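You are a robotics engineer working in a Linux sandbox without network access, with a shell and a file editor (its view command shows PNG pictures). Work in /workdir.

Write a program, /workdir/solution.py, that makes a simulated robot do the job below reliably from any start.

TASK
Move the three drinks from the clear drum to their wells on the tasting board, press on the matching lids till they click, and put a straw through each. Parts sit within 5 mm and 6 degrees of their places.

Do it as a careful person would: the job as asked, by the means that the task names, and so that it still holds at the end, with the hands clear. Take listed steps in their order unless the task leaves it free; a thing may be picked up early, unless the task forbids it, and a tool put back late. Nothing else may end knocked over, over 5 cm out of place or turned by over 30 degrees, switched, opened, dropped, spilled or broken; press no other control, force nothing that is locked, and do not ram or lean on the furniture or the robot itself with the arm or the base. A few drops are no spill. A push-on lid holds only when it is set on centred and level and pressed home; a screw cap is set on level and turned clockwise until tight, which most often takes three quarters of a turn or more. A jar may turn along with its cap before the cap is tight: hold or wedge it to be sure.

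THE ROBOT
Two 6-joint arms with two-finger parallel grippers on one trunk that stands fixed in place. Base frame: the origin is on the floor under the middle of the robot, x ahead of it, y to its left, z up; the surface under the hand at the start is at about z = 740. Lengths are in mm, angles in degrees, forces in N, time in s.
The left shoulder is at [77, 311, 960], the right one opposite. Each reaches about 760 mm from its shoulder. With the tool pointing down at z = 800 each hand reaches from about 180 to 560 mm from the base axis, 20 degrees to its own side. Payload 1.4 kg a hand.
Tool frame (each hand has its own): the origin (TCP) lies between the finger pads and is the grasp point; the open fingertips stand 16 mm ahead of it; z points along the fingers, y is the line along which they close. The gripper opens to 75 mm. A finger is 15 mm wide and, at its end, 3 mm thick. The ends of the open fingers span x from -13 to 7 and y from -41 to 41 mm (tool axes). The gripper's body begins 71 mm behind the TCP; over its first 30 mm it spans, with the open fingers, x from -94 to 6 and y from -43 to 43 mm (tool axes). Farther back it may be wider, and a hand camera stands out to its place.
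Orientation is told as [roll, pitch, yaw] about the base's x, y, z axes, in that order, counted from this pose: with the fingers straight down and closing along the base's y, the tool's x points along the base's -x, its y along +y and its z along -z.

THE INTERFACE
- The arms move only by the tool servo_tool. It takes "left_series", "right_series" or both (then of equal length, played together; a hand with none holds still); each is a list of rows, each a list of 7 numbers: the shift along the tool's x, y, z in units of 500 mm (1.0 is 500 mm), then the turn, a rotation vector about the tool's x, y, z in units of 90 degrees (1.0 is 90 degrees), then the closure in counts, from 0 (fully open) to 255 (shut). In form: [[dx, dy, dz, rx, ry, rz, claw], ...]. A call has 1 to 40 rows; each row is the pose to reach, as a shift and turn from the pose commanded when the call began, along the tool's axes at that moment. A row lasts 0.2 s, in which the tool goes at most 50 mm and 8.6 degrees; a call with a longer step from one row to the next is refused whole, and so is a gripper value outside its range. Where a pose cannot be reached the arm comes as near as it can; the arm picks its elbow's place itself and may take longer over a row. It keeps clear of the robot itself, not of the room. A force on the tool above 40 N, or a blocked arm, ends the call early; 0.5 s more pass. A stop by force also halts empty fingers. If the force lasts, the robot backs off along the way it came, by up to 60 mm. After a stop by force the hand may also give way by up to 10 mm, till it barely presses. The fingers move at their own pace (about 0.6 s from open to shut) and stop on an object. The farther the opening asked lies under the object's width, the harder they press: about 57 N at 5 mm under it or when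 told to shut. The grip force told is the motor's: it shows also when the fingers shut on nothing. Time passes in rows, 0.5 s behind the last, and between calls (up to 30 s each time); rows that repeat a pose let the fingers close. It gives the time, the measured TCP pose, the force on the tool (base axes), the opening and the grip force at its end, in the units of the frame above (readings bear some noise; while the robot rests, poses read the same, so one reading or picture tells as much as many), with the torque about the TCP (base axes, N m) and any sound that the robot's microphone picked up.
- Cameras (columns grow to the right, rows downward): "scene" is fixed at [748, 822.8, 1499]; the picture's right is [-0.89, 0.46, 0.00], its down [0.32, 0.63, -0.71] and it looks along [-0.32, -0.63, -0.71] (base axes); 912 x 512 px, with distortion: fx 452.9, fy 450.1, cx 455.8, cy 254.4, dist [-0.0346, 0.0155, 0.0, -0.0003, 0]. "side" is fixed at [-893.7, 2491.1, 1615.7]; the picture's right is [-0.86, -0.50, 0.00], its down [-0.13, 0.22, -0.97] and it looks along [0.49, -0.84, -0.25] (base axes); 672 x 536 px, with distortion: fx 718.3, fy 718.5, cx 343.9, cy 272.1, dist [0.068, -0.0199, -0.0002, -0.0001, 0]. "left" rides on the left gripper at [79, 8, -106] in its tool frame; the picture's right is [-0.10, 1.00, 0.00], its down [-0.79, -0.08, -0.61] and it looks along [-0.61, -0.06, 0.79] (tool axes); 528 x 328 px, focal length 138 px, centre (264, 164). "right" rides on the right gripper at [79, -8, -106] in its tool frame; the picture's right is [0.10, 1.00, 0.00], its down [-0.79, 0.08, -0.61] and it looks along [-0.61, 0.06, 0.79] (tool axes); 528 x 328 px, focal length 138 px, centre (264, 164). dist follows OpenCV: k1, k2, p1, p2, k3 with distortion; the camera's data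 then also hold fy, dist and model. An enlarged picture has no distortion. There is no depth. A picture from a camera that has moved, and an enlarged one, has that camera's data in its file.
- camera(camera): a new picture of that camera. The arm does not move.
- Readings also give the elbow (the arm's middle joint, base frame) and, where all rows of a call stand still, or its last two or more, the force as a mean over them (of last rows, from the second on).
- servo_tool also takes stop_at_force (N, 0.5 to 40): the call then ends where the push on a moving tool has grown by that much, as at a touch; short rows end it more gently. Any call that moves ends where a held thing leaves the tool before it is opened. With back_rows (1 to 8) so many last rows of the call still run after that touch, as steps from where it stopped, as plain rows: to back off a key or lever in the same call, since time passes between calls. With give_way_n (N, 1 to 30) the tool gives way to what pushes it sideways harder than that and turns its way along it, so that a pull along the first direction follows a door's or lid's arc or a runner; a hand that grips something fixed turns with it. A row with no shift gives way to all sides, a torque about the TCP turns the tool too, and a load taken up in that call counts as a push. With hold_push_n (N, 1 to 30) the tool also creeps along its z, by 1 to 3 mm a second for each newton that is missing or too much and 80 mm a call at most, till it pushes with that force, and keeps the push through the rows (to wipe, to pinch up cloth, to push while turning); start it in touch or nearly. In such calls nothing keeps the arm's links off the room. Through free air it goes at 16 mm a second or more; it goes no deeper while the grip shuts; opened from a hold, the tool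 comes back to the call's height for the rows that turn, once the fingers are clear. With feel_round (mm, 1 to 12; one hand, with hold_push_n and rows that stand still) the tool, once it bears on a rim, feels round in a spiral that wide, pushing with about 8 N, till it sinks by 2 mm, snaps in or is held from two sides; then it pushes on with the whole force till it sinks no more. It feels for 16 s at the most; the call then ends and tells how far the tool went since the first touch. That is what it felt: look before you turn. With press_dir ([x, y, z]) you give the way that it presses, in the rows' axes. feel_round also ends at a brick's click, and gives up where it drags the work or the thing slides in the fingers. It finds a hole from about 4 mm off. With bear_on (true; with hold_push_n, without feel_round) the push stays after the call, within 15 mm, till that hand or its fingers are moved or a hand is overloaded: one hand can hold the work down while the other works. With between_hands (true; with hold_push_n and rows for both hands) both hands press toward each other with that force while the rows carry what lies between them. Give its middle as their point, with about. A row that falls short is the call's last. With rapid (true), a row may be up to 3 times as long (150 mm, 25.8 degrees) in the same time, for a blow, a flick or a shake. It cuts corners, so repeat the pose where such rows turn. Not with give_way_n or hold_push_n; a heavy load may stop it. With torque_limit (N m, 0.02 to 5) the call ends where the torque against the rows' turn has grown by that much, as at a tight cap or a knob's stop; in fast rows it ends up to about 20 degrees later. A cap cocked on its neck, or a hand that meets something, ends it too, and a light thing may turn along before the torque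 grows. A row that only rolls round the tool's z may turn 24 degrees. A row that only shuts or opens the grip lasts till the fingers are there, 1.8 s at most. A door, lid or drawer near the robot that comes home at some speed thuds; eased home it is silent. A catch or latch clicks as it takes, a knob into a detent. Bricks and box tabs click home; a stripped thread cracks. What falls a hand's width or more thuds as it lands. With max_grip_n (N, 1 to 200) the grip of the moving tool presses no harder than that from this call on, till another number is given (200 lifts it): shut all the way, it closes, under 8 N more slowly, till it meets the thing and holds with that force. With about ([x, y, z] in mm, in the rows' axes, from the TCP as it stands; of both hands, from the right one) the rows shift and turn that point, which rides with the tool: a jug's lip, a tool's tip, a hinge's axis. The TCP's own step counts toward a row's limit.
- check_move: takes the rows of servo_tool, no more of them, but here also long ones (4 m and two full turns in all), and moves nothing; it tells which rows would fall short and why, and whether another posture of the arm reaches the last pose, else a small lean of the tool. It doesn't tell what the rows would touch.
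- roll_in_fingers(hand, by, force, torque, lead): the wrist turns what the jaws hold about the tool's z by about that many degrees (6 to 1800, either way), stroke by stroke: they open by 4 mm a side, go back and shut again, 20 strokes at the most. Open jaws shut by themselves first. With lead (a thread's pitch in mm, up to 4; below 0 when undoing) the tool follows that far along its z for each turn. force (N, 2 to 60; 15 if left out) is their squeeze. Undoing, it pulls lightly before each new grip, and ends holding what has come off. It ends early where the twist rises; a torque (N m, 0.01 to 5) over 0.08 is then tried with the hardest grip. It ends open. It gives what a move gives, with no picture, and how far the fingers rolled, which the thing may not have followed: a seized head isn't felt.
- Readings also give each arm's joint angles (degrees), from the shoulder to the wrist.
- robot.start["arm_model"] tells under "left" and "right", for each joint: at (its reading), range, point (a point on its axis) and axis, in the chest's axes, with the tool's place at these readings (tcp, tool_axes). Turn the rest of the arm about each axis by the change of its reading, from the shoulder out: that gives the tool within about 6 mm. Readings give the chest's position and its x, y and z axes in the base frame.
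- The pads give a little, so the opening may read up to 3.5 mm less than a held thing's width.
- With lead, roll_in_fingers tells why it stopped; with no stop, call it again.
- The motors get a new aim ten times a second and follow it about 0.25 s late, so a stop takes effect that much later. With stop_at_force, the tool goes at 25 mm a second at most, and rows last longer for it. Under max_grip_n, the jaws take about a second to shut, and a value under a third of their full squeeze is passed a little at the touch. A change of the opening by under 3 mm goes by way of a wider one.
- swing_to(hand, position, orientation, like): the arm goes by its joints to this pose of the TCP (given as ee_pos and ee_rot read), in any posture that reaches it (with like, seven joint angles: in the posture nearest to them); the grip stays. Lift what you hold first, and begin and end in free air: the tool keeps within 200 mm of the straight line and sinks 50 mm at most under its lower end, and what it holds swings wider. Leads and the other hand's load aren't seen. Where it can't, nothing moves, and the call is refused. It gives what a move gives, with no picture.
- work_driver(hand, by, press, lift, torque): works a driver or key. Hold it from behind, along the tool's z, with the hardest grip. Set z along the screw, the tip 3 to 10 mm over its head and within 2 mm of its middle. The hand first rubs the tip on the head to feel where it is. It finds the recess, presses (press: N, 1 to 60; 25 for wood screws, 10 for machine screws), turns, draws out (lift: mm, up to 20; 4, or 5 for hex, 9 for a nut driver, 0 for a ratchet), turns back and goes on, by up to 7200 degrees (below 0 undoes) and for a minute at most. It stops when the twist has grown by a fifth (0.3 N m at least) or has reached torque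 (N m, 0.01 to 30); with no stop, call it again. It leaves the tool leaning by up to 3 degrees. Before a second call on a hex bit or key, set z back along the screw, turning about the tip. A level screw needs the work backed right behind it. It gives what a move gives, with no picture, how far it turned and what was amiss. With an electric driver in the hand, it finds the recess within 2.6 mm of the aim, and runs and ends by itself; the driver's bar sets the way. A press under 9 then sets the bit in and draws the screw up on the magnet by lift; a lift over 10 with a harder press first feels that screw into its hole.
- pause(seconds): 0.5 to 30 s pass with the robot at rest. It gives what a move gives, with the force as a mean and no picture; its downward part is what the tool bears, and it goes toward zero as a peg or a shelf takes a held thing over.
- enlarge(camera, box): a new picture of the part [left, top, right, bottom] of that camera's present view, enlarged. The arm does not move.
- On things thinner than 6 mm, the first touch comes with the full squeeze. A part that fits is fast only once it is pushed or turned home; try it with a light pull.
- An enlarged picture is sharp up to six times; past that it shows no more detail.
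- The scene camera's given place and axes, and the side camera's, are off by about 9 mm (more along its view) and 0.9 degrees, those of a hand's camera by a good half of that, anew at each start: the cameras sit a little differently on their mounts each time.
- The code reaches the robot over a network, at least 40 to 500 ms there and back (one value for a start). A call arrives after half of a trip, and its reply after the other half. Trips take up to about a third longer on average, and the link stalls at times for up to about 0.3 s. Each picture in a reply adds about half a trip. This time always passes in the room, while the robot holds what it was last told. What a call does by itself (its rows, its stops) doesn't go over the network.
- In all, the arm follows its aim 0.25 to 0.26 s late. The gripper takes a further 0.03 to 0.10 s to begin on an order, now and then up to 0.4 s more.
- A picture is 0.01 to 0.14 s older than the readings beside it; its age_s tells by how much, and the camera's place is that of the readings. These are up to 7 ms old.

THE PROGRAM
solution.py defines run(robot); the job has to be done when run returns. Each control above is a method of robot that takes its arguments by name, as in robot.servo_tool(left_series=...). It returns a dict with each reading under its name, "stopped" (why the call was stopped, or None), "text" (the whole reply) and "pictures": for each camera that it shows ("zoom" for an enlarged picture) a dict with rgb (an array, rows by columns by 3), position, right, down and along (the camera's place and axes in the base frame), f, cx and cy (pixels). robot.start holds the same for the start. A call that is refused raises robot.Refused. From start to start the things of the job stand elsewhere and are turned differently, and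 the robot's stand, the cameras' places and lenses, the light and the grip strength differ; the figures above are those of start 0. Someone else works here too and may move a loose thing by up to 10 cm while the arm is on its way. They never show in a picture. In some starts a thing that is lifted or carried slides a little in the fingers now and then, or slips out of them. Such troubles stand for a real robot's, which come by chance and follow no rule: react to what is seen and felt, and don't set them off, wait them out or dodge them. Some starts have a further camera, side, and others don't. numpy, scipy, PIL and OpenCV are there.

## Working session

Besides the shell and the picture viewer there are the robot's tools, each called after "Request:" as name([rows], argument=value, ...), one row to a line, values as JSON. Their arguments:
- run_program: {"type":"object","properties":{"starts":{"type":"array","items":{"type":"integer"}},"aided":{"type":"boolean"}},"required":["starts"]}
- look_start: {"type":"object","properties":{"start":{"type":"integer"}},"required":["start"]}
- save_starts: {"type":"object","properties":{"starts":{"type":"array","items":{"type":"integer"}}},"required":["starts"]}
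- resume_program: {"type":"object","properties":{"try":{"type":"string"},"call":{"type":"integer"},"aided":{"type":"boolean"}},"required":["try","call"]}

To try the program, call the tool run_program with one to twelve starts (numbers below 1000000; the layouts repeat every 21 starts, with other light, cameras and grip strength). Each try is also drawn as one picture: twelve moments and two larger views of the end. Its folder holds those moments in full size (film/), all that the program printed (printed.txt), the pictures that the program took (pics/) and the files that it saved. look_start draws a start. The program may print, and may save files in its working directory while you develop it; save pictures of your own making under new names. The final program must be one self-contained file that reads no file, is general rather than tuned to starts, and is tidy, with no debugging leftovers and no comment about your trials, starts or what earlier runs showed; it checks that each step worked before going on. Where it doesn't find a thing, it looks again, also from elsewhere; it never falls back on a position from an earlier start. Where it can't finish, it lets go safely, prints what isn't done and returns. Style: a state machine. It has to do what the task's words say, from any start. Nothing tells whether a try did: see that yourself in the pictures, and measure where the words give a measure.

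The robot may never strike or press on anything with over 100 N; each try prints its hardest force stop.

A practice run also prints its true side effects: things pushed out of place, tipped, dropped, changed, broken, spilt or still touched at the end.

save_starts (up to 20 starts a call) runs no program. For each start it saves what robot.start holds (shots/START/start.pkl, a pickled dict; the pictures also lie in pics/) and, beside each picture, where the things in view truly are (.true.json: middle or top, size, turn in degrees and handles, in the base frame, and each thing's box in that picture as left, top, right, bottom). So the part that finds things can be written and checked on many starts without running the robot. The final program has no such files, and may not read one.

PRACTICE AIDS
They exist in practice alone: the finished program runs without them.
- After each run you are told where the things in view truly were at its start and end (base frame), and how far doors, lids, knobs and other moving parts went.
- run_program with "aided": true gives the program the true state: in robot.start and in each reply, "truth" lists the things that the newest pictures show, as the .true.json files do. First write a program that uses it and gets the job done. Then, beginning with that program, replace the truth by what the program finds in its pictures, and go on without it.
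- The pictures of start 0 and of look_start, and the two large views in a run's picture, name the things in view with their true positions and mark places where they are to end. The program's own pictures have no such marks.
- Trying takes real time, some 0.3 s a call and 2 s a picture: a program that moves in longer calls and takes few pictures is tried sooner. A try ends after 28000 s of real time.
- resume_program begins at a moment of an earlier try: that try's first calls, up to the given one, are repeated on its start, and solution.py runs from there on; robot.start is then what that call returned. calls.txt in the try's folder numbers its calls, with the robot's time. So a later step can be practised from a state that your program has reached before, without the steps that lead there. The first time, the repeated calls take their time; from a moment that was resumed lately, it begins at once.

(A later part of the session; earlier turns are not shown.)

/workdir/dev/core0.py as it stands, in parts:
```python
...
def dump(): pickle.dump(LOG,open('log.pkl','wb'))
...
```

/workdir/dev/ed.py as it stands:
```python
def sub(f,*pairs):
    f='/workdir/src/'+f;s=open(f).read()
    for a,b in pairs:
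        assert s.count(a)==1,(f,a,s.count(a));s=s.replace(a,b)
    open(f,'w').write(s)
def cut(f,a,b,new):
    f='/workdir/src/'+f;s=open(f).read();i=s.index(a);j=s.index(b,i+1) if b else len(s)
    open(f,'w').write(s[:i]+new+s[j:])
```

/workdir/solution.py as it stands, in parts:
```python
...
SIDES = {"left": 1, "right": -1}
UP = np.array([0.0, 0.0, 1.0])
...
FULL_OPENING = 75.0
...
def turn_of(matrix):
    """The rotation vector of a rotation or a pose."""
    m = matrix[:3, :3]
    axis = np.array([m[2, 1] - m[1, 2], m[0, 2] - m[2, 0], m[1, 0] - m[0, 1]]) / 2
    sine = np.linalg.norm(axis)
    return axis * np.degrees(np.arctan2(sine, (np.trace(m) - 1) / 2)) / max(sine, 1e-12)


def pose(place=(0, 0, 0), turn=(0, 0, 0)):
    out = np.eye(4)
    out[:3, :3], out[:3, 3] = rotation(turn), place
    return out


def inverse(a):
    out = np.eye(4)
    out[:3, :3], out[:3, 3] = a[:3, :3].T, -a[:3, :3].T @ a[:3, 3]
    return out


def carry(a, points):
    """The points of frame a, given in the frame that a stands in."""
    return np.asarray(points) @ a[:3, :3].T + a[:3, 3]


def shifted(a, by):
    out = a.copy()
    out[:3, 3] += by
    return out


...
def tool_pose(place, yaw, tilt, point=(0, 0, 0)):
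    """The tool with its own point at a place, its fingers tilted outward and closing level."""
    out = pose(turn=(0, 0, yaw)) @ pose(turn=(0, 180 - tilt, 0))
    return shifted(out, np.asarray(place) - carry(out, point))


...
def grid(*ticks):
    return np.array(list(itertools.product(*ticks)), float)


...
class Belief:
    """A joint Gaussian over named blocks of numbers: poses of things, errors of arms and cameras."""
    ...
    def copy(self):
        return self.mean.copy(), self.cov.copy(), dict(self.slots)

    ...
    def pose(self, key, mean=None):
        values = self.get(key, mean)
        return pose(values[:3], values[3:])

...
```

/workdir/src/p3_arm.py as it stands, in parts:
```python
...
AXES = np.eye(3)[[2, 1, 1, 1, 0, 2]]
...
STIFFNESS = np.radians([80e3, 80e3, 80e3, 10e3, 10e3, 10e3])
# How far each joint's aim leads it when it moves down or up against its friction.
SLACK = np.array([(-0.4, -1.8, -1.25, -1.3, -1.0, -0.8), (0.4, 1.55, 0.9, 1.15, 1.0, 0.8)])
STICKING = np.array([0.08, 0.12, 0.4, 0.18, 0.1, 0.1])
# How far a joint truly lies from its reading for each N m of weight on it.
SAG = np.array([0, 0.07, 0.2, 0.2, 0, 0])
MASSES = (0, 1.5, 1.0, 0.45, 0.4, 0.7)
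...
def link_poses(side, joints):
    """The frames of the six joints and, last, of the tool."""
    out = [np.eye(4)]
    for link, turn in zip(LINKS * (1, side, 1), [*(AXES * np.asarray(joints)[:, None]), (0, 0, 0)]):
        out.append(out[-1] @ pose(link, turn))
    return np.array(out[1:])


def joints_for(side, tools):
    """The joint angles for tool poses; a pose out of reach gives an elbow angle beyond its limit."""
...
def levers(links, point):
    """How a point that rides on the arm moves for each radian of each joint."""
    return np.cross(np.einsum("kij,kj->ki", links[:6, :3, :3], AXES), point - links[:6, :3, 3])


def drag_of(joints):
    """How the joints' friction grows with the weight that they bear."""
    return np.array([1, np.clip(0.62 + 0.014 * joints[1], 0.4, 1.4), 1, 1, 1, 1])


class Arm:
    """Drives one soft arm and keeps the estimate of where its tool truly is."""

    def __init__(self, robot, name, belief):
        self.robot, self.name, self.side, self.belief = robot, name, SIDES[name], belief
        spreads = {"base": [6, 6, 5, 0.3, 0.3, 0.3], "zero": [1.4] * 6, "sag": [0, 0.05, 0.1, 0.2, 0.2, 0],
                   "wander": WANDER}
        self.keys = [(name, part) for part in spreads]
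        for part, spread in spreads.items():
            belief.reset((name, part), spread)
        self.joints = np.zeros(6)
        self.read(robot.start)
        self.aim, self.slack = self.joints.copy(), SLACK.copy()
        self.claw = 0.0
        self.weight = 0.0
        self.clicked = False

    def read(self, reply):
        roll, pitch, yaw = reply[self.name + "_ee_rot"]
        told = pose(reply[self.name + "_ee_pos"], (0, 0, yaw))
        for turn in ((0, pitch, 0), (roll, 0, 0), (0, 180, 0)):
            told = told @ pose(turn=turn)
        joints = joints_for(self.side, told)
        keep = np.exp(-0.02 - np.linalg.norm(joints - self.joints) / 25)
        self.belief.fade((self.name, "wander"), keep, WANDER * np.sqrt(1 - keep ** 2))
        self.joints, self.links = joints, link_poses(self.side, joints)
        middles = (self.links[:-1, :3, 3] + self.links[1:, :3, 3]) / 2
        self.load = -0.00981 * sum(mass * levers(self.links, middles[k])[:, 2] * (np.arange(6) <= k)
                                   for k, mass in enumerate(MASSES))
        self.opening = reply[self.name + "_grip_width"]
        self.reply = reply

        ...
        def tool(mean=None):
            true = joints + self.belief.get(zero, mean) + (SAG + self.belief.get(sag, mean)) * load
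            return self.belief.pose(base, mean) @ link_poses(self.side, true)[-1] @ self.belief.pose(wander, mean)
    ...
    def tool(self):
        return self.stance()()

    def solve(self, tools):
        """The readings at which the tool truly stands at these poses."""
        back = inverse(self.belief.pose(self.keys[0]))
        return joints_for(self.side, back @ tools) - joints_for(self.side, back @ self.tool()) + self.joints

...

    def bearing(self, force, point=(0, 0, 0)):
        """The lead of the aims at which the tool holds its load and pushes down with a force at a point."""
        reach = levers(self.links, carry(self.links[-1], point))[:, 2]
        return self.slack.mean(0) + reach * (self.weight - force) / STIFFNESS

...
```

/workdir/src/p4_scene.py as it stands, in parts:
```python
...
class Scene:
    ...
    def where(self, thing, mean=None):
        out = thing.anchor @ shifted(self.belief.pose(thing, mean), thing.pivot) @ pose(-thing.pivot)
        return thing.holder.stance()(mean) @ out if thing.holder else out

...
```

View /workdir/pics/a.png

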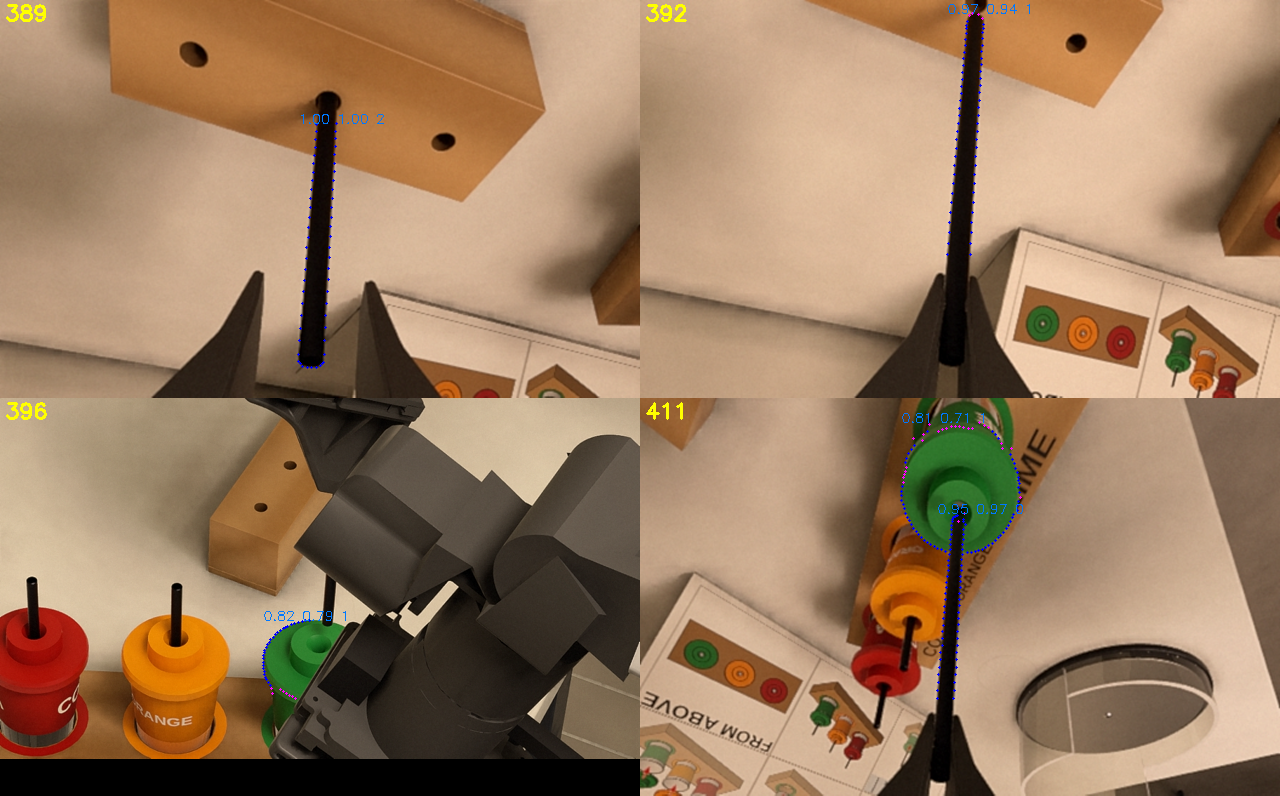

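```bash
cd /workdir/dev && python3 - <<'E'
from ed import *
cut('p3_arm.py','# How far each joint\'s aim leads','# How far a joint truly lies','''# How far a joint's aim leads it against its friction: when it bears nothing, and more for each N m on it.
FRICTION, FRICTION_PER_LOAD, LEAD_PER_LOAD = np.array([0.45, 0.55, 0.5, 1.25, 1.05, 0.85]), 0.135, -0.045
# A tap of one row begins to move a joint at a multiple of its friction, and moves it by a share of the rest.
TAP_ONSET, TAP_GAIN = np.array([1.6, 1.8, 1.5, 1.45, 1.4, 1.4]), 0.6
STICKING = np.array([0.06, 0.1, 0.2, 0.1, 0.1, 0.1])
''')
cut('p3_arm.py','def drag_of(joints):','class Arm:','')
sub('p3_arm.py',('''        self.aim, self.slack = self.joints.copy(), SLACK.copy()
''','''        self.aim = self.joints.copy()
        self.extra_lead, self.extra_tap = np.zeros((2, 6)), np.zeros((2, 6))  # learnt, for each way of each joint
'''),('''        joints = joints_for(self.side, told)
''','''        dials = np.array(reply[self.name + "_joint angles"])[[0, 1, 3, 4, 5, 6]] - (0, 0, 0, 0, 90, 0)
        dials[[0, 4, 5]] *= -self.side
        joints = np.clip((joints_for(self.side, told) + dials) / 2, dials - 0.04, dials + 0.04)
'''),('''        self.opening = reply''','''        self.friction = FRICTION + FRICTION_PER_LOAD * abs(self.load)
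        self.opening = reply'''))
cut('p3_arm.py','''        middles = (self.links''','''        self.friction =''','''        self.load = loads(self.links)
''')
sub('p3_arm.py',('class Arm:','''def loads(links):
    """The torque, in N m, that the arm's weight puts on each joint."""
    middles = (links[:-1, :3, 3] + links[1:, :3, 3]) / 2
    return -0.00981 * sum(mass * levers(links, middles[k])[:, 2] * (np.arange(6) <= k) for k, mass in enumerate(MASSES))


class Arm:'''))
cut('p3_arm.py','    def bearing(self',None,'''    def levers(self, point):
        return levers(self.links, carry(self.links[-1], point))

    def resting(self, joints):
        """The aims that hold the joints unstrained at these readings, and the friction there."""
        links = link_poses(self.side, joints)
        load = loads(links)
        aims = joints + LEAD_PER_LOAD * load + self.weight * levers(links, links[-1, :3, 3])[:, 2] / STIFFNESS
        return aims, FRICTION + FRICTION_PER_LOAD * abs(load)

    def follow(self, path, free=True):
        """Takes the joints along a path of readings, leading each against its friction, and lets them rest."""
        aims, last, way, travel = [], self.joints, np.zeros(6), np.zeros(6)
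        for joints in path:
            step = np.where(abs(joints - last) > 0.05, joints - last, 0)
            travel = np.where(step * way < 0, 0, travel) + abs(step)
            way = np.where(step != 0, np.sign(step), way)
            for place in [last + step] if aims else [last, last + step]:
                rest, friction = self.resting(place)
                aims.append(rest + way * (friction + np.where(way < 0, *self.extra_lead)))
            last = last + step
        self.send([*aims, aims[-1], aims[-1], self.resting(last)[0]])
        short = np.clip((last - self.joints) * way, -0.6, 0.6) * (travel > 0.8) * free
        self.extra_lead = np.clip(self.extra_lead + 0.25 * short * [way < 0, way > 0], -0.6, 1)
        self.extra_tap += 0.4 * (TAP_ONSET * self.extra_lead - self.extra_tap) * (travel > 0.8)

    def tap(self, step, free=True):
        """Moves joints by less than they would jump under a steady pull."""
        rest, friction = self.resting(self.joints)
        way = np.sign(step)
        self.send([rest, rest + way * (TAP_ONSET * friction + np.where(way < 0, *self.extra_tap)) + step / TAP_GAIN, rest])
        short = abs(step) - (self.resting(self.joints)[0] - rest) * way
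        self.extra_tap = np.clip(self.extra_tap + (0.5 + 0.5 * free) * short * [way < 0, way > 0], -1.2, 1.5)

    def glide(self, tool, free=True):
        """A straight, slow move."""
        start = self.tool()
        shift, turn = tool[:3, 3] - start[:3, 3], turn_of(inverse(start) @ tool)
        shares = np.linspace(0, 1, 2 + int(max(np.linalg.norm(shift) / 9, np.linalg.norm(turn) / 3)))[1:]
        self.follow(self.solve(np.array([shifted(start @ pose(turn=k * turn), k * shift) for k in shares])), free)

    def landing(self, point):
        """The matrix that takes an offset of a point to where the point lands if the shoulder alone lowers it."""
        swing = self.levers(point)[1]
        return np.array([(1, 0, 0), (0, 1, 0), (*(-swing[:2] / swing[2]), 1)])

    def poise(self, tool, point, height):
        """Brings a point of the tool to a height from which the shoulder alone can lower it to its goal."""
        goal = self.solve(tool)
        links = link_poses(self.side, goal)
        goal[1] += np.degrees(height / levers(links, carry(links[-1], point))[1, 2])
        for _ in range(8):
            axes = np.einsum("kij,kj->ki", self.links[:6, :3, :3], AXES)
            effect = np.radians(np.c_[self.levers(point) @ self.landing(point) * (1, 1, 0.2), axes * (18, 18, 4)])
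            wanted = (goal - self.joints) @ effect
            if np.linalg.norm(wanted) < 0.6:
                break
            steps = np.array([np.linalg.lstsq(effect.T * used, wanted, rcond=None)[0] * used for used in grid(*[(0, 1)] * 6)[1:]])
            scatter = (STICKING * (steps != 0) + 0.12 * np.minimum(abs(steps), 2)) * np.linalg.norm(effect, axis=1)
            step = steps[(np.sum((steps @ effect - wanted) ** 2, axis=1) + np.sum(scatter ** 2, axis=1)).argmin()]
            if abs(step).max() < 1.2:
                self.tap(step)
            else:
                self.follow(np.linspace(self.joints, self.joints + step, 2 + int(abs(step).max() / 1.5))[1:])

    def lower(self, point, depth):
        """Lowers a point of the tool by the shoulder alone, while friction holds the other joints."""
        step = np.eye(6)[1] * np.degrees(-depth / self.levers(point)[1, 2])
        self.follow(np.linspace(self.joints, self.joints + step, 2 + int(abs(depth) / 5))[1:], free=False)

    def press(self, force, point):
        """Pushes down on what a point of the tool already touches, and eases off again."""
        rest, friction = self.resting(self.joints)
        lead = -force * self.levers(point)[:, 2] / STIFFNESS
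        shares = [0.15, 0.3, 0.45, 0.6, 0.8, 1, 1, 1, 0.6, 0.3]
        self.send([*(rest + friction * (0, 1, 0.4, 0, 0, 0) + share * lead for share in shares), rest])

    def grip(self, opening, force=200):
        self.claw = float(np.clip(255 * (1 - opening / FULL_OPENING), 0, 255))
        self.send([self.resting(self.joints)[0]] * (4 if opening else 8), max_grip_n=force)
''')
sub('p3_arm.py',('''        self.load = loads(self.links)
        self.friction = FRICTION + FRICTION_PER_LOAD * abs(self.load)
''','''        self.load = loads(self.links)
'''))
E
cat > x4.py <<'E'

import pickle
def run(robot):
    B=Belief();L=[];rng=np.random.default_rng(1);N=[0];arms=[Arm(robot,n,B) for n in SIDES];TAPS=[]
    _s=Arm.send
    def send(s,*a,**k): N[0]+=1;_s(s,*a,**k)
    Arm.send=send;_t=Arm.tap
    def tap(s,step):
        q=s.joints;x=np.where(step<0,*s.extra_tap);_t(s,step);TAPS.append((s.name,q,step,s.joints-q,x,s.resting(q)[1]))
    Arm.tap=tap
    def go(a,T):
        q=a.solve(T);n=int(np.ceil(abs(q-a.joints).max()/4));q0=a.joints
        a.follow([q0+(q-q0)*k/n for k in range(1,n+1)])
    park=lambda a:go(a,tool_pose((240,290*a.side,1050),0,22))
    for a in arms: park(a)
    for a in arms:
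        for r,az,t in((300,-20,5),(400,-40,24),(470,-35,24),(560,-55,36),(650,-65,48)):
            az*=a.side;p=np.array([60+r*np.cos(np.radians(az)),300*a.side+r*np.sin(np.radians(az)),960.]);pt=(0,0,20)
            if r>500:go(arms[a.side>0],tool_pose((200,-400*a.side,1100),0,22))
            for k in range(3):
                T=tool_pose(p+rng.uniform(-8,8,3),az+rng.uniform(-25,25),t,pt);go(a,shifted(T,UP*60));a.glide(shifted(T,UP*28))
                e=lambda:carry(a.tool(),pt)-carry(T,pt);e0=e()-UP*28;n=N[0];a.poise(T,pt,10);e1=e()@a.landing(pt);n=N[0]-n;q=a.joints
                a.lower(pt,e1[2]);L.append((a.name,r,e0,n,e1,e()@a.landing(pt),turn_of(a.tool()@inverse(T)),a.joints-q))
        park(a)
    pickle.dump((L,TAPS),open('log.pkl','wb'))
E
cat > d6.py <<'E'
import pickle,numpy as np,sys,glob
np.set_printoptions(precision=2,suppress=True,linewidth=220)
A=[];TT=[]
for d in sorted(glob.glob(f'/workdir/runs/{sys.argv[1]}*')):
    L,T=pickle.load(open(d+'/log.pkl','rb'));A+=L;TT+=T
P=lambda x:np.percentile(x,[50,90,100])
for r in sorted({x[1] for x in A}):
    G=[x for x in A if x[1]==r];h=lambda k:[np.hypot(*x[k][:2]) for x in G]
    print(r,'glide',P(h(2)),'calls',P([x[3] for x in G]),'poise',P(h(4)),'z',P([abs(x[4][2]-10) for x in G]),'land',P(h(5)),'z',np.percentile([x[5][2] for x in G],[0,50,100]),'tilt',P(h(6)),'dq',np.mean([x[7] for x in G],0)[2:4])
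for j in range(6):
    for sg in(1,-1):
        G=np.array([(t[2][j]*sg,t[3][j]*sg,t[4][j],t[5][j]) for t in TT if t[2][j]*sg>0])
        if len(G)>3:
            amp=G[:,0]/.6+G[:,2];p=np.polyfit(amp,G[:,1],1);print(j+1,sg,len(G),'mean step,moved,extra',G.mean(0)[:3],'fit',p,'rms',np.std(G[:,1]-G[:,0]).round(2))
E
cd ..; cat src/p[1-3]*.py dev/x4.py > solution.py
```

```text
(no output)
```

Request:
run_program(starts=[4,2], aided=true)

```text
start 4: the program ran to its end; ended at 834 s after 338 calls; force stops 0; side effects: none; picture: runs/016_start4/film.png
truly, at the start (base frame, mm): tasting board middle [456.0, 164.0, 755.0], turned -109.0 degrees; cola taster cup middle [428.0, 497.0, 797.0], turned 122.0 degrees; black steel straw middle [530.0, -85.0, 816.0], turned -90.0 degrees; orange taster cup middle [538.0, 431.0, 797.0], turned 57.0 degrees; black steel straw middle [530.0, -130.0, 816.0], turned -90.0 degrees; lime taster cup middle [623.0, 238.0, 783.0], turned -94.0 degrees; black steel straw middle [530.0, -175.0, 816.0], turned -90.0 degrees; red taster lid middle [474.0, -214.0, 750.0], turned -92.0 degrees; orange taster lid middle [381.0, -231.0, 750.0], turned 38.0 degrees; green taster lid middle [435.0, -116.0, 750.0], turned -88.0 degrees
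truly, at the end (base frame, mm): tasting board middle [456.0, 164.0, 755.0], turned -109.0 degrees; cola taster cup middle [428.0, 497.0, 797.0], turned 122.0 degrees; black steel straw middle [530.0, -85.0, 816.0], turned -90.0 degrees; orange taster cup middle [538.0, 431.0, 797.0], turned 57.0 degrees; black steel straw middle [530.0, -130.0, 816.0], turned -90.0 degrees; lime taster cup middle [623.0, 238.0, 783.0], turned -94.0 degrees; black steel straw middle [530.0, -175.0, 816.0], turned -90.0 degrees; red taster lid middle [474.0, -214.0, 750.0], turned -92.0 degrees; orange taster lid middle [381.0, -231.0, 750.0], turned 38.0 degrees; green taster lid middle [435.0, -116.0, 750.0], turned -88.0 degrees

start 2: the program ran to its end; ended at 873 s after 348 calls; force stops 0; side effects: none; picture: runs/016_start2/film.png
truly, at the start (base frame, mm): tasting board middle [542.0, 135.0, 755.0], turned 104.0 degrees; cola taster cup middle [475.0, 428.0, 797.0], turned 50.0 degrees; black steel straw middle [530.0, -85.0, 816.0], turned -90.0 degrees; orange taster cup middle [394.0, 291.0, 783.0], turned -65.0 degrees; black steel straw middle [530.0, -130.0, 816.0], turned -90.0 degrees; lime taster cup middle [345.0, 414.0, 783.0], turned 47.0 degrees; black steel straw middle [530.0, -175.0, 816.0], turned -90.0 degrees; red taster lid middle [419.0, -86.0, 750.0], turned -109.0 degrees; orange taster lid middle [388.0, 57.0, 750.0], turned 138.0 degrees; green taster lid middle [530.0, -258.0, 750.0], turned 140.0 degrees
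truly, at the end (base frame, mm): tasting board middle [542.0, 135.0, 755.0], turned 104.0 degrees; cola taster cup middle [475.0, 428.0, 797.0], turned 50.0 degrees; black steel straw middle [530.0, -85.0, 816.0], turned -90.0 degrees; orange taster cup middle [394.0, 291.0, 783.0], turned -65.0 degrees; black steel straw middle [530.0, -130.0, 816.0], turned -90.0 degrees; lime taster cup middle [345.0, 414.0, 783.0], turned 47.0 degrees; black steel straw middle [530.0, -175.0, 816.0], turned -90.0 degrees; red taster lid middle [419.0, -86.0, 750.0], turned -109.0 degrees; orange taster lid middle [388.0, 57.0, 750.0], turned 138.0 degrees; green taster lid middle [530.0, -258.0, 750.0], turned 140.0 degrees
```

```bash
cd /workdir && python3 dev/d6.py 016
```

```text
300 glide [23.32 46.94 50.84] calls [8. 8. 8.] poise [21.93 45.03 45.36] z [ 6.83 12.34 13.56] land [45.31 93.49 94.61] z [-16.59  -4.04  10.38] tilt [4.97 6.99 7.67] dq [-4.21  0.14]
400 glide [  8.6   45.95 113.9 ] calls [8. 8. 8.] poise [  3.99  48.05 132.49] z [12.45 29.14 38.78] land [  8.59  97.71 127.56] z [-34.48   3.59  13.36] tilt [ 2.39  4.07 11.66] dq [-6.01  2.12]
470 glide [  6.18  10.91 137.41] calls [8. 8. 8.] poise [  2.24  14.9  190.84] z [22.51 41.49 57.68] land [  6.69  29.76 199.12] z [-48.18  -6.57  15.06] tilt [2.65 8.29 8.61] dq [0.48 0.2 ]
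560 glide [ 7.   13.32 13.78] calls [8. 8. 8.] poise [3.28 7.92 8.92] z [16.16 49.55 51.05] land [ 8.64 16.75 20.07] z [-43.22  -0.5   14.85] tilt [ 5.47  8.04 10.67] dq [0.32 0.44]
650 glide [16.75 40.13 45.44] calls [8. 8. 8.] poise [11.36 32.01 45.7 ] z [ 9.97 47.54 50.67] land [26.26 47.54 64.8 ] z [-33.57  -3.41  29.4 ] tilt [ 6.09  9.98 13.59] dq [2.16 1.3 ]
1 1 5 mean step,moved,extra [ 0.34 -0.49  0.96] fit [-0.36  0.05] rms 0.18
2 1 30 mean step,moved,extra [ 0.73 -0.76  1.4 ] fit [-0.52  0.6 ] rms 1.07
2 -1 5 mean step,moved,extra [ 0.17  0.96 -0.42] fit [-2.38  0.63] rms 1.06
4 -1 24 mean step,moved,extra [ 0.57  0.72 -0.52] fit [0.65 0.44] rms 0.38
5 -1 6 mean step,moved,extra [ 0.48  0.93 -0.4 ] fit [-0.34  1.06] rms 0.69
6 1 13 mean step,moved,extra [0.55 0.65 0.26] fit [0.42 0.15] rms 0.25
6 -1 12 mean step,moved,extra [0.51 0.41 0.02] fit [0.26 0.18] rms 0.19
```

```bash
cd /workdir && head -8 runs/016_start4/calls.txt | cut -c1-200; cat > /tmp/t.py <<'E'
exec(''.join(open(f'/workdir/src/{f}').read() for f in('p1_base.py','p2_view.py','p3_arm.py')))
np.set_printoptions(precision=1,suppress=True,linewidth=200)
print(joints_for(1,tool_pose((342,197,1020),-20,5,(0,0,20))))
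import pickle
st=pickle.load(open('/workdir/shots/4/start.pkl','rb'));m=st['arm_model']['left']
print([ (j['at'],j['range']) for j in m['joints']] if 'joints' in m else m)
L,T=pickle.load(open('/workdir/runs/016_start4/log.pkl','rb'))
for x in L[:4]:print(x)
E
python3 /tmp/t.py
cat > dev/x5.py <<'E'

def run(robot):
    np.set_printoptions(precision=2,suppress=True,linewidth=200)
    B=Belief();a=Arm(robot,'left',B)
    def go(T,tag):
        q=a.solve(T);n=int(np.ceil(abs(q-a.joints).max()/4));q0=a.joints
        a.follow([q0+(q-q0)*k/n for k in range(1,n+1)])
        print(tag,q,a.joints-q,[l for l in a.reply['text'].split('\n') if not l.startswith(('t:','left','right','chest','truth'))],[k for k in a.reply if not k.startswith(('left','right'))])
    for t in (22,18,15,12,9,6,0):
        go(tool_pose((240,290,1050),0,t),t);go(tool_pose((300,290,1020),0,30),'back')
E
cat src/p[1-3]*.py dev/x5.py > solution.py
```

```text
1 3.3 s servo_tool
2 7.1 s servo_tool
3 10.7 s servo_tool
4 13.0 s servo_tool
5 15.2 s servo_tool
6 16.6 s servo_tool
7 18.0 s servo_tool
8 19.4 s servo_tool
[-20.1  12.6  76.1  86.3  -0.   -0.1]
{'at': [-28.03, 6.17, 0.0, 103.17, 72.3, 90.58, -27.34], 'range': [[-148.0, 173.0], [-88.0, 118.0], [0.0, 0.0], [2.0, 175.0], [-88.0, 88.0], [2.0, 178.0], [-118.0, 118.0]], 'point': [[60.0, 300.0, -40.9], [77.7, 309.4, 0.0], [77.7, 309.4, 0.0], [102.7, 322.7, 262.5], [324.3, 440.7, 238.0], [357.3, 458.3, 162.9], [321.4, 439.5, 128.7]], 'axis': [[0.0, 0.0, -1.0], [-0.4699, 0.8827, 0.0], [0.0, 0.0, 0.0], [-0.4699, 0.8827, 0.0], [-0.4699, 0.8827, 0.0], [0.8824, 0.4697, -0.0284], [0.0298, 0.0044, 0.9995]], 'slides': [False, False, False, False, False, False, False], 'tcp': [273.5, 438.4, -0.9], 'tool_axes': [[-0.9995, -0.0118, 0.0299], [-0.0119, 0.9999, -0.0041],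 [-0.0298, -0.0044, -0.9995]]}
('left', 300, array([-2.2,  0.5, -0.8]), 8, array([ 1. ,  0.1, 12.6]), array([-0. ,  0.5,  0.6]), array([ 1.4,  4.8, -1.5]), array([ 0. ,  2.3,  0.2, -0. ,  0. ,  0. ]))
('left', 300, array([-4.7, -3.4,  6.3]), 8, array([ 0.3, -2.1, 17. ]), array([-0.9, -2.2,  3. ]), array([ 0.9,  5.4, -9.2]), array([-0. ,  2.7,  0.2, -0.1,  0.1, -0. ]))
('left', 300, array([-5.2,  1.9,  7.4]), 8, array([ 1.3,  0.2, 21.2]), array([-0.5,  0.8,  9.6]), array([0.9, 3.1, 0.6]), array([-0. ,  2.1,  0.3, -0. ,  0. , -0. ]))
('left', 400, array([-3.6,  0.9,  7.5]), 8, array([ 0.7, -1.9, 22.6]), array([-0.1, -1.6, 12.7]), array([ 2.6,  0.2, -2. ]), array([-0.1,  1.4,  0.2, -0.1, -0.1, -0. ]))
```

Request:
run_program(starts=[4], aided=true)

```text
start 4: the program ran to its end; ended at 41 s after 14 calls; force stops 0; side effects: none; picture: runs/017_start4/film.png
truly, at the start (base frame, mm): tasting board middle [456.0, 164.0, 755.0], turned -109.0 degrees; cola taster cup middle [428.0, 497.0, 797.0], turned 122.0 degrees; black steel straw middle [530.0, -85.0, 816.0], turned -90.0 degrees; orange taster cup middle [538.0, 431.0, 797.0], turned 57.0 degrees; black steel straw middle [530.0, -130.0, 816.0], turned -90.0 degrees; lime taster cup middle [623.0, 238.0, 783.0], turned -94.0 degrees; black steel straw middle [530.0, -175.0, 816.0], turned -90.0 degrees; red taster lid middle [474.0, -214.0, 750.0], turned -92.0 degrees; orange taster lid middle [381.0, -231.0, 750.0], turned 38.0 degrees; green taster lid middle [435.0, -116.0, 750.0], turned -88.0 degrees
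truly, at the end (base frame, mm): tasting board middle [456.0, 164.0, 755.0], turned -109.0 degrees; cola taster cup middle [428.0, 497.0, 797.0], turned 122.0 degrees; black steel straw middle [530.0, -85.0, 816.0], turned -90.0 degrees; orange taster cup middle [538.0, 431.0, 797.0], turned 57.0 degrees; black steel straw middle [530.0, -130.0, 816.0], turned -90.0 degrees; lime taster cup middle [623.0, 238.0, 783.0], turned -94.0 degrees; black steel straw middle [530.0, -175.0, 816.0], turned -90.0 degrees; red taster lid middle [474.0, -214.0, 750.0], turned -92.0 degrees; orange taster lid middle [381.0, -231.0, 750.0], turned 38.0 degrees; green taster lid middle [435.0, -116.0, 750.0], turned -88.0 degrees
22 [ -3.61 -28.02 108.18  76.53  -1.35  -3.35] [ 0.4   0.13 -0.41  0.4   0.25  0.32] [] ['stopped', 'text', 't', 'chest position', 'chest axes', 'truth', 'pictures']
back [ -2.94 -24.47 115.77  57.54  -1.47  -2.54] [0.25 0.27 0.01 0.24 0.06 0.47] [] ['stopped', 'text', 't', 'chest position', 'chest axes', 'truth', 'pictures']
18 [ -3.36 -24.14 105.49  79.28  -1.04  -3.19] [ 0.06  0.34 -0.13 -0.17 -0.04 -0.17] [] ['stopped', 'text', 't', 'chest position', 'chest axes', 'truth', 'pictures']
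back [ -2.94 -24.51 115.78  57.56  -1.47  -2.54] [-0.   -0.17  0.12  0.34 -0.07  0.23] [] ['stopped', 'text', 't', 'chest position', 'chest axes', 'truth', 'pictures']
15 [ -3.19 -21.45 103.64  81.44  -0.83  -3.08] [ 0.39 -0.05 -0.35 -0.13  0.19  0.24] [] ['stopped', 'text', 't', 'chest position', 'chest axes', 'truth', 'pictures']
back [ -2.94 -24.53 115.79  57.58  -1.47  -2.54] [ 0.01 -0.3   0.03  0.39  0.33  0.22] [] ['stopped', 'text', 't', 'chest position', 'chest axes', 'truth', 'pictures']
12 [ -3.04 -18.8  101.83  83.59  -0.63  -2.97] [ 0.13 -0.31  0.09 -0.2  -0.07  0.16] [] ['stopped', 'text', 't', 'chest position', 'chest axes', 'truth', 'pictures']
back [ -2.94 -24.55 115.8   57.59  -1.47  -2.54] [-0.02  0.15 -0.28  0.19  0.11  0.18] [] ['stopped', 'text', 't', 'chest position', 'chest axes', 'truth', 'pictures']
9 [ -2.9  -16.18 100.06  85.73  -0.45  -2.86] [ 0.06 -0.08  0.03 -0.11 -0.09 -0.35] [] ['stopped', 'text', 't', 'chest position', 'chest axes', 'truth', 'pictures']
back [ -2.94 -24.57 115.81  57.61  -1.47  -2.54] [-0.05  0.1  -0.03  0.03 -0.12  0.43] [] ['stopped', 'text', 't', 'chest position', 'chest axes', 'truth', 'pictures']
6 [ -2.77 -13.59  98.35  87.84  -0.29  -2.76] [ 0.15 -0.28  0.65 -1.82 -0.04 -0.25] [] ['stopped', 'text', 't', 'chest position', 'chest axes', 'truth', 'pictures']
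back [ -2.94 -24.6  115.82  57.62  -1.47  -2.54] [ 0.24  0.7  -0.22 -0.22  0.47 -0.64] [] ['stopped', 'text', 't', 'chest position', 'chest axes', 'truth', 'pictures']
0 [-2.56 -8.51 95.09 92.01  0.   -2.56] [ 0.46 -1.98  2.79 -5.93  0.88 -0.43] [] ['stopped', 'text', 't', 'chest position', 'chest axes', 'truth', 'pictures']
back [ -2.94 -24.63 115.82  57.63  -1.47  -2.54] [ 0.51 -0.66  2.37 -5.16  1.34 -0.68] [] ['stopped', 'text', 't', 'chest position', 'chest axes', 'truth', 'pictures']
```

```bash
cd /workdir && cat > dev/x5.py <<'E'

def run(robot):
    np.set_printoptions(precision=2,suppress=True,linewidth=200)
    B=Belief();a=Arm(robot,'left',B)
    def chk(q):
        s=inverse(link_poses(1,a.aim)[-1])@link_poses(1,np.array(q,float))[-1]
        r=robot.check_move(left_series=[np.r_[s[:3,3]/500,turn_of(s)/90,0].tolist()]);print('CHK',np.array(q),{k:v for k,v in r.items() if v})
    def go(q,tag):
        q=np.array(q,float);n=int(np.ceil(abs(q-a.joints).max()/4));q0=a.joints
        a.follow([q0+(q-q0)*k/n for k in range(1,n+1)])
        print(tag,q,a.joints-q,[l for l in a.reply['text'].split('\n') if not l.startswith(('t:','left_','right_','chest','truth'))])
    chk(a.aim)
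    for j,v in((3,86.5),(3,87.5),(3,95),(4,85),(4,89),(5,-116),(5,-120)):
        q=a.aim.copy();q[j]=v;chk(q)
    home=[0,30,60,40,0,0];go(home,'home')
    for v in(36,30,27,24,21,18,15):
        chk([0,35,v,50,0,0]);go([0,35,v,50,0,0],v);go(home,'home')
    for p,yaw,t in(((211,248,900),0,0),((211,248,900),70,0),((180,260,930),70,0),((200,260,930),0,0),((160,260,930),0,0),((330,-60,950),-40,10),((350,-130,950),-40,10),((350,-180,950),-40,10)):
        print(p,yaw);chk(joints_for(1,tool_pose(p,yaw,t)))
E
cat src/p[1-3]*.py dev/x5.py > solution.py
```

```text
(no output)
```

Request:
run_program(starts=[4], aided=true)

```text
start 4: the program ran to its end; ended at 60 s after 38 calls; force stops 0; side effects: none; picture: runs/018_start4/film.png
truly, at the start (base frame, mm): tasting board middle [456.0, 164.0, 755.0], turned -109.0 degrees; cola taster cup middle [428.0, 497.0, 797.0], turned 122.0 degrees; black steel straw middle [530.0, -85.0, 816.0], turned -90.0 degrees; orange taster cup middle [538.0, 431.0, 797.0], turned 57.0 degrees; black steel straw middle [530.0, -130.0, 816.0], turned -90.0 degrees; lime taster cup middle [623.0, 238.0, 783.0], turned -94.0 degrees; black steel straw middle [530.0, -175.0, 816.0], turned -90.0 degrees; red taster lid middle [474.0, -214.0, 750.0], turned -92.0 degrees; orange taster lid middle [381.0, -231.0, 750.0], turned 38.0 degrees; green taster lid middle [435.0, -116.0, 750.0], turned -88.0 degrees
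truly, at the end (base frame, mm): tasting board middle [456.0, 164.0, 755.0], turned -109.0 degrees; cola taster cup middle [428.0, 497.0, 797.0], turned 122.0 degrees; black steel straw middle [530.0, -85.0, 816.0], turned -90.0 degrees; orange taster cup middle [538.0, 431.0, 797.0], turned 57.0 degrees; black steel straw middle [530.0, -130.0, 816.0], turned -90.0 degrees; lime taster cup middle [623.0, 238.0, 783.0], turned -94.0 degrees; black steel straw middle [530.0, -175.0, 816.0], turned -90.0 degrees; red taster lid middle [474.0, -214.0, 750.0], turned -92.0 degrees; orange taster lid middle [381.0, -231.0, 750.0], turned 38.0 degrees; green taster lid middle [435.0, -116.0, 750.0], turned -88.0 degrees; tasting leaflet middle [813.0, 213.0, 873.0], turned -89.0 degrees
 [740.0, 760.0]}, {'name': 'green taster lid', 'centre': [435.0, -116.0, 750.0], 'size': [65.0, 65.0, 20.0], 'yaw': -88.0, 'tilt': 0, 'foot_top_z': [740.0, 760.0]}, {'name': 'tasting leaflet', 'centre': [813.0, 213.0, 873.0], 'size': [420.0, 193.0, 265.0], 'yaw': -89.0, 'tilt': 0, 'foot_top_z': [740.0, 1005.0]}]}
(350, -180, 950) -40
CHK [-58.4   66.62  13.76  90.12  -3.14 -18.13] {'text': 'left hand would fall short: row 1 (row 1: the arm would meet the other arm; short by 9.0 mm and 1.0 degrees; no clear posture reaches the last pose from here; it does with the tool turned by [-11.0, 9.0, -3.0] degrees about the base axes)', 'left hand would fall short': 'row 1 (row 1: the arm would meet the other arm; short by 9.0 mm and 1.0 degrees; no clear posture reaches the last pose from here; it does with the tool turned by [-11.0, 9.0, -3.0] degrees about the base axes)', 'truth': [{'name': 'tasting board', 'centre': [456.0, 164.0, 755.0], 'size': [270.0, 100.0, 30.0], 'yaw': -109.0, 'tilt': 0, 'foot_top_z':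 [740.0, 770.0]}, {'name': 'cola taster cup', 'centre': [428.0, 497.0, 797.0], 'size': [58.0, 60.0, 86.0], 'yaw': 122.0, 'tilt': 0, 'foot_top_z': [754.0, 840.0]}, {'name': 'black steel straw', 'centre': [530.0, -85.0, 816.0], 'size': [7.0, 7.0, 140.0], 'yaw': -90.0, 'tilt': 0, 'foot_top_z': [746.0, 886.0]}, {'name': 'orange taster cup', 'centre': [538.0, 431.0, 797.0], 'size': [58.0, 60.0, 86.0], 'yaw': 57.0, 'tilt': 0, 'foot_top_z': [754.0, 840.0]}, {'name': 'black steel straw', 'centre': [530.0, -130.0, 816.0], 'size': [7.0, 7.0, 140.0], 'yaw': -90.0, 'tilt': 0, 'foot_top_z': [746.0, 886.0]}, {'name': 'lime taster cup', 'centre': [623.0, 238.0, 783.0], 'size': [58.0, 60.0, 86.0], 'yaw': -94.0, 'tilt': 0, 'foot_top_z': [740.0, 826.0]}, {'name': 'black steel straw', 'centre': [530.0, -175.0, 816.0], 'size': [7.0, 7.0, 140.0], 'yaw': -90.0, 'tilt': 0, 'foot_top_z': [746.0, 886.0]}, {'name': 'red taster lid', 'centre': [474.0, -214.0, 750.0], 'size': [65.0, 65.0, 20.0], 'yaw': -92.0, 'tilt': 0, 'foot_top_z': [740.0, 760.0]}, {'name': 'orange taster lid', 'centre': [381.0, -231.0, 750.0], 'size': [65.0, 65.0, 20.0], 'yaw': 38.0, 'tilt': 0, 'foot_top_z': [740.0, 760.0]}, {'name': 'green taster lid', 'centre': [435.0, -116.0, 750.0], 'size': [65.0, 65.0, 20.0], 'yaw': -88.0, 'tilt': 0, 'foot_top_z': [740.0, 760.0]}, {'name': 'tasting leaflet', 'centre': [813.0, 213.0, 873.0], 'size': [420.0, 193.0, 265.0], 'yaw': -89.0, 'tilt': 0, 'foot_top_z': [740.0, 1005.0]}]}
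```

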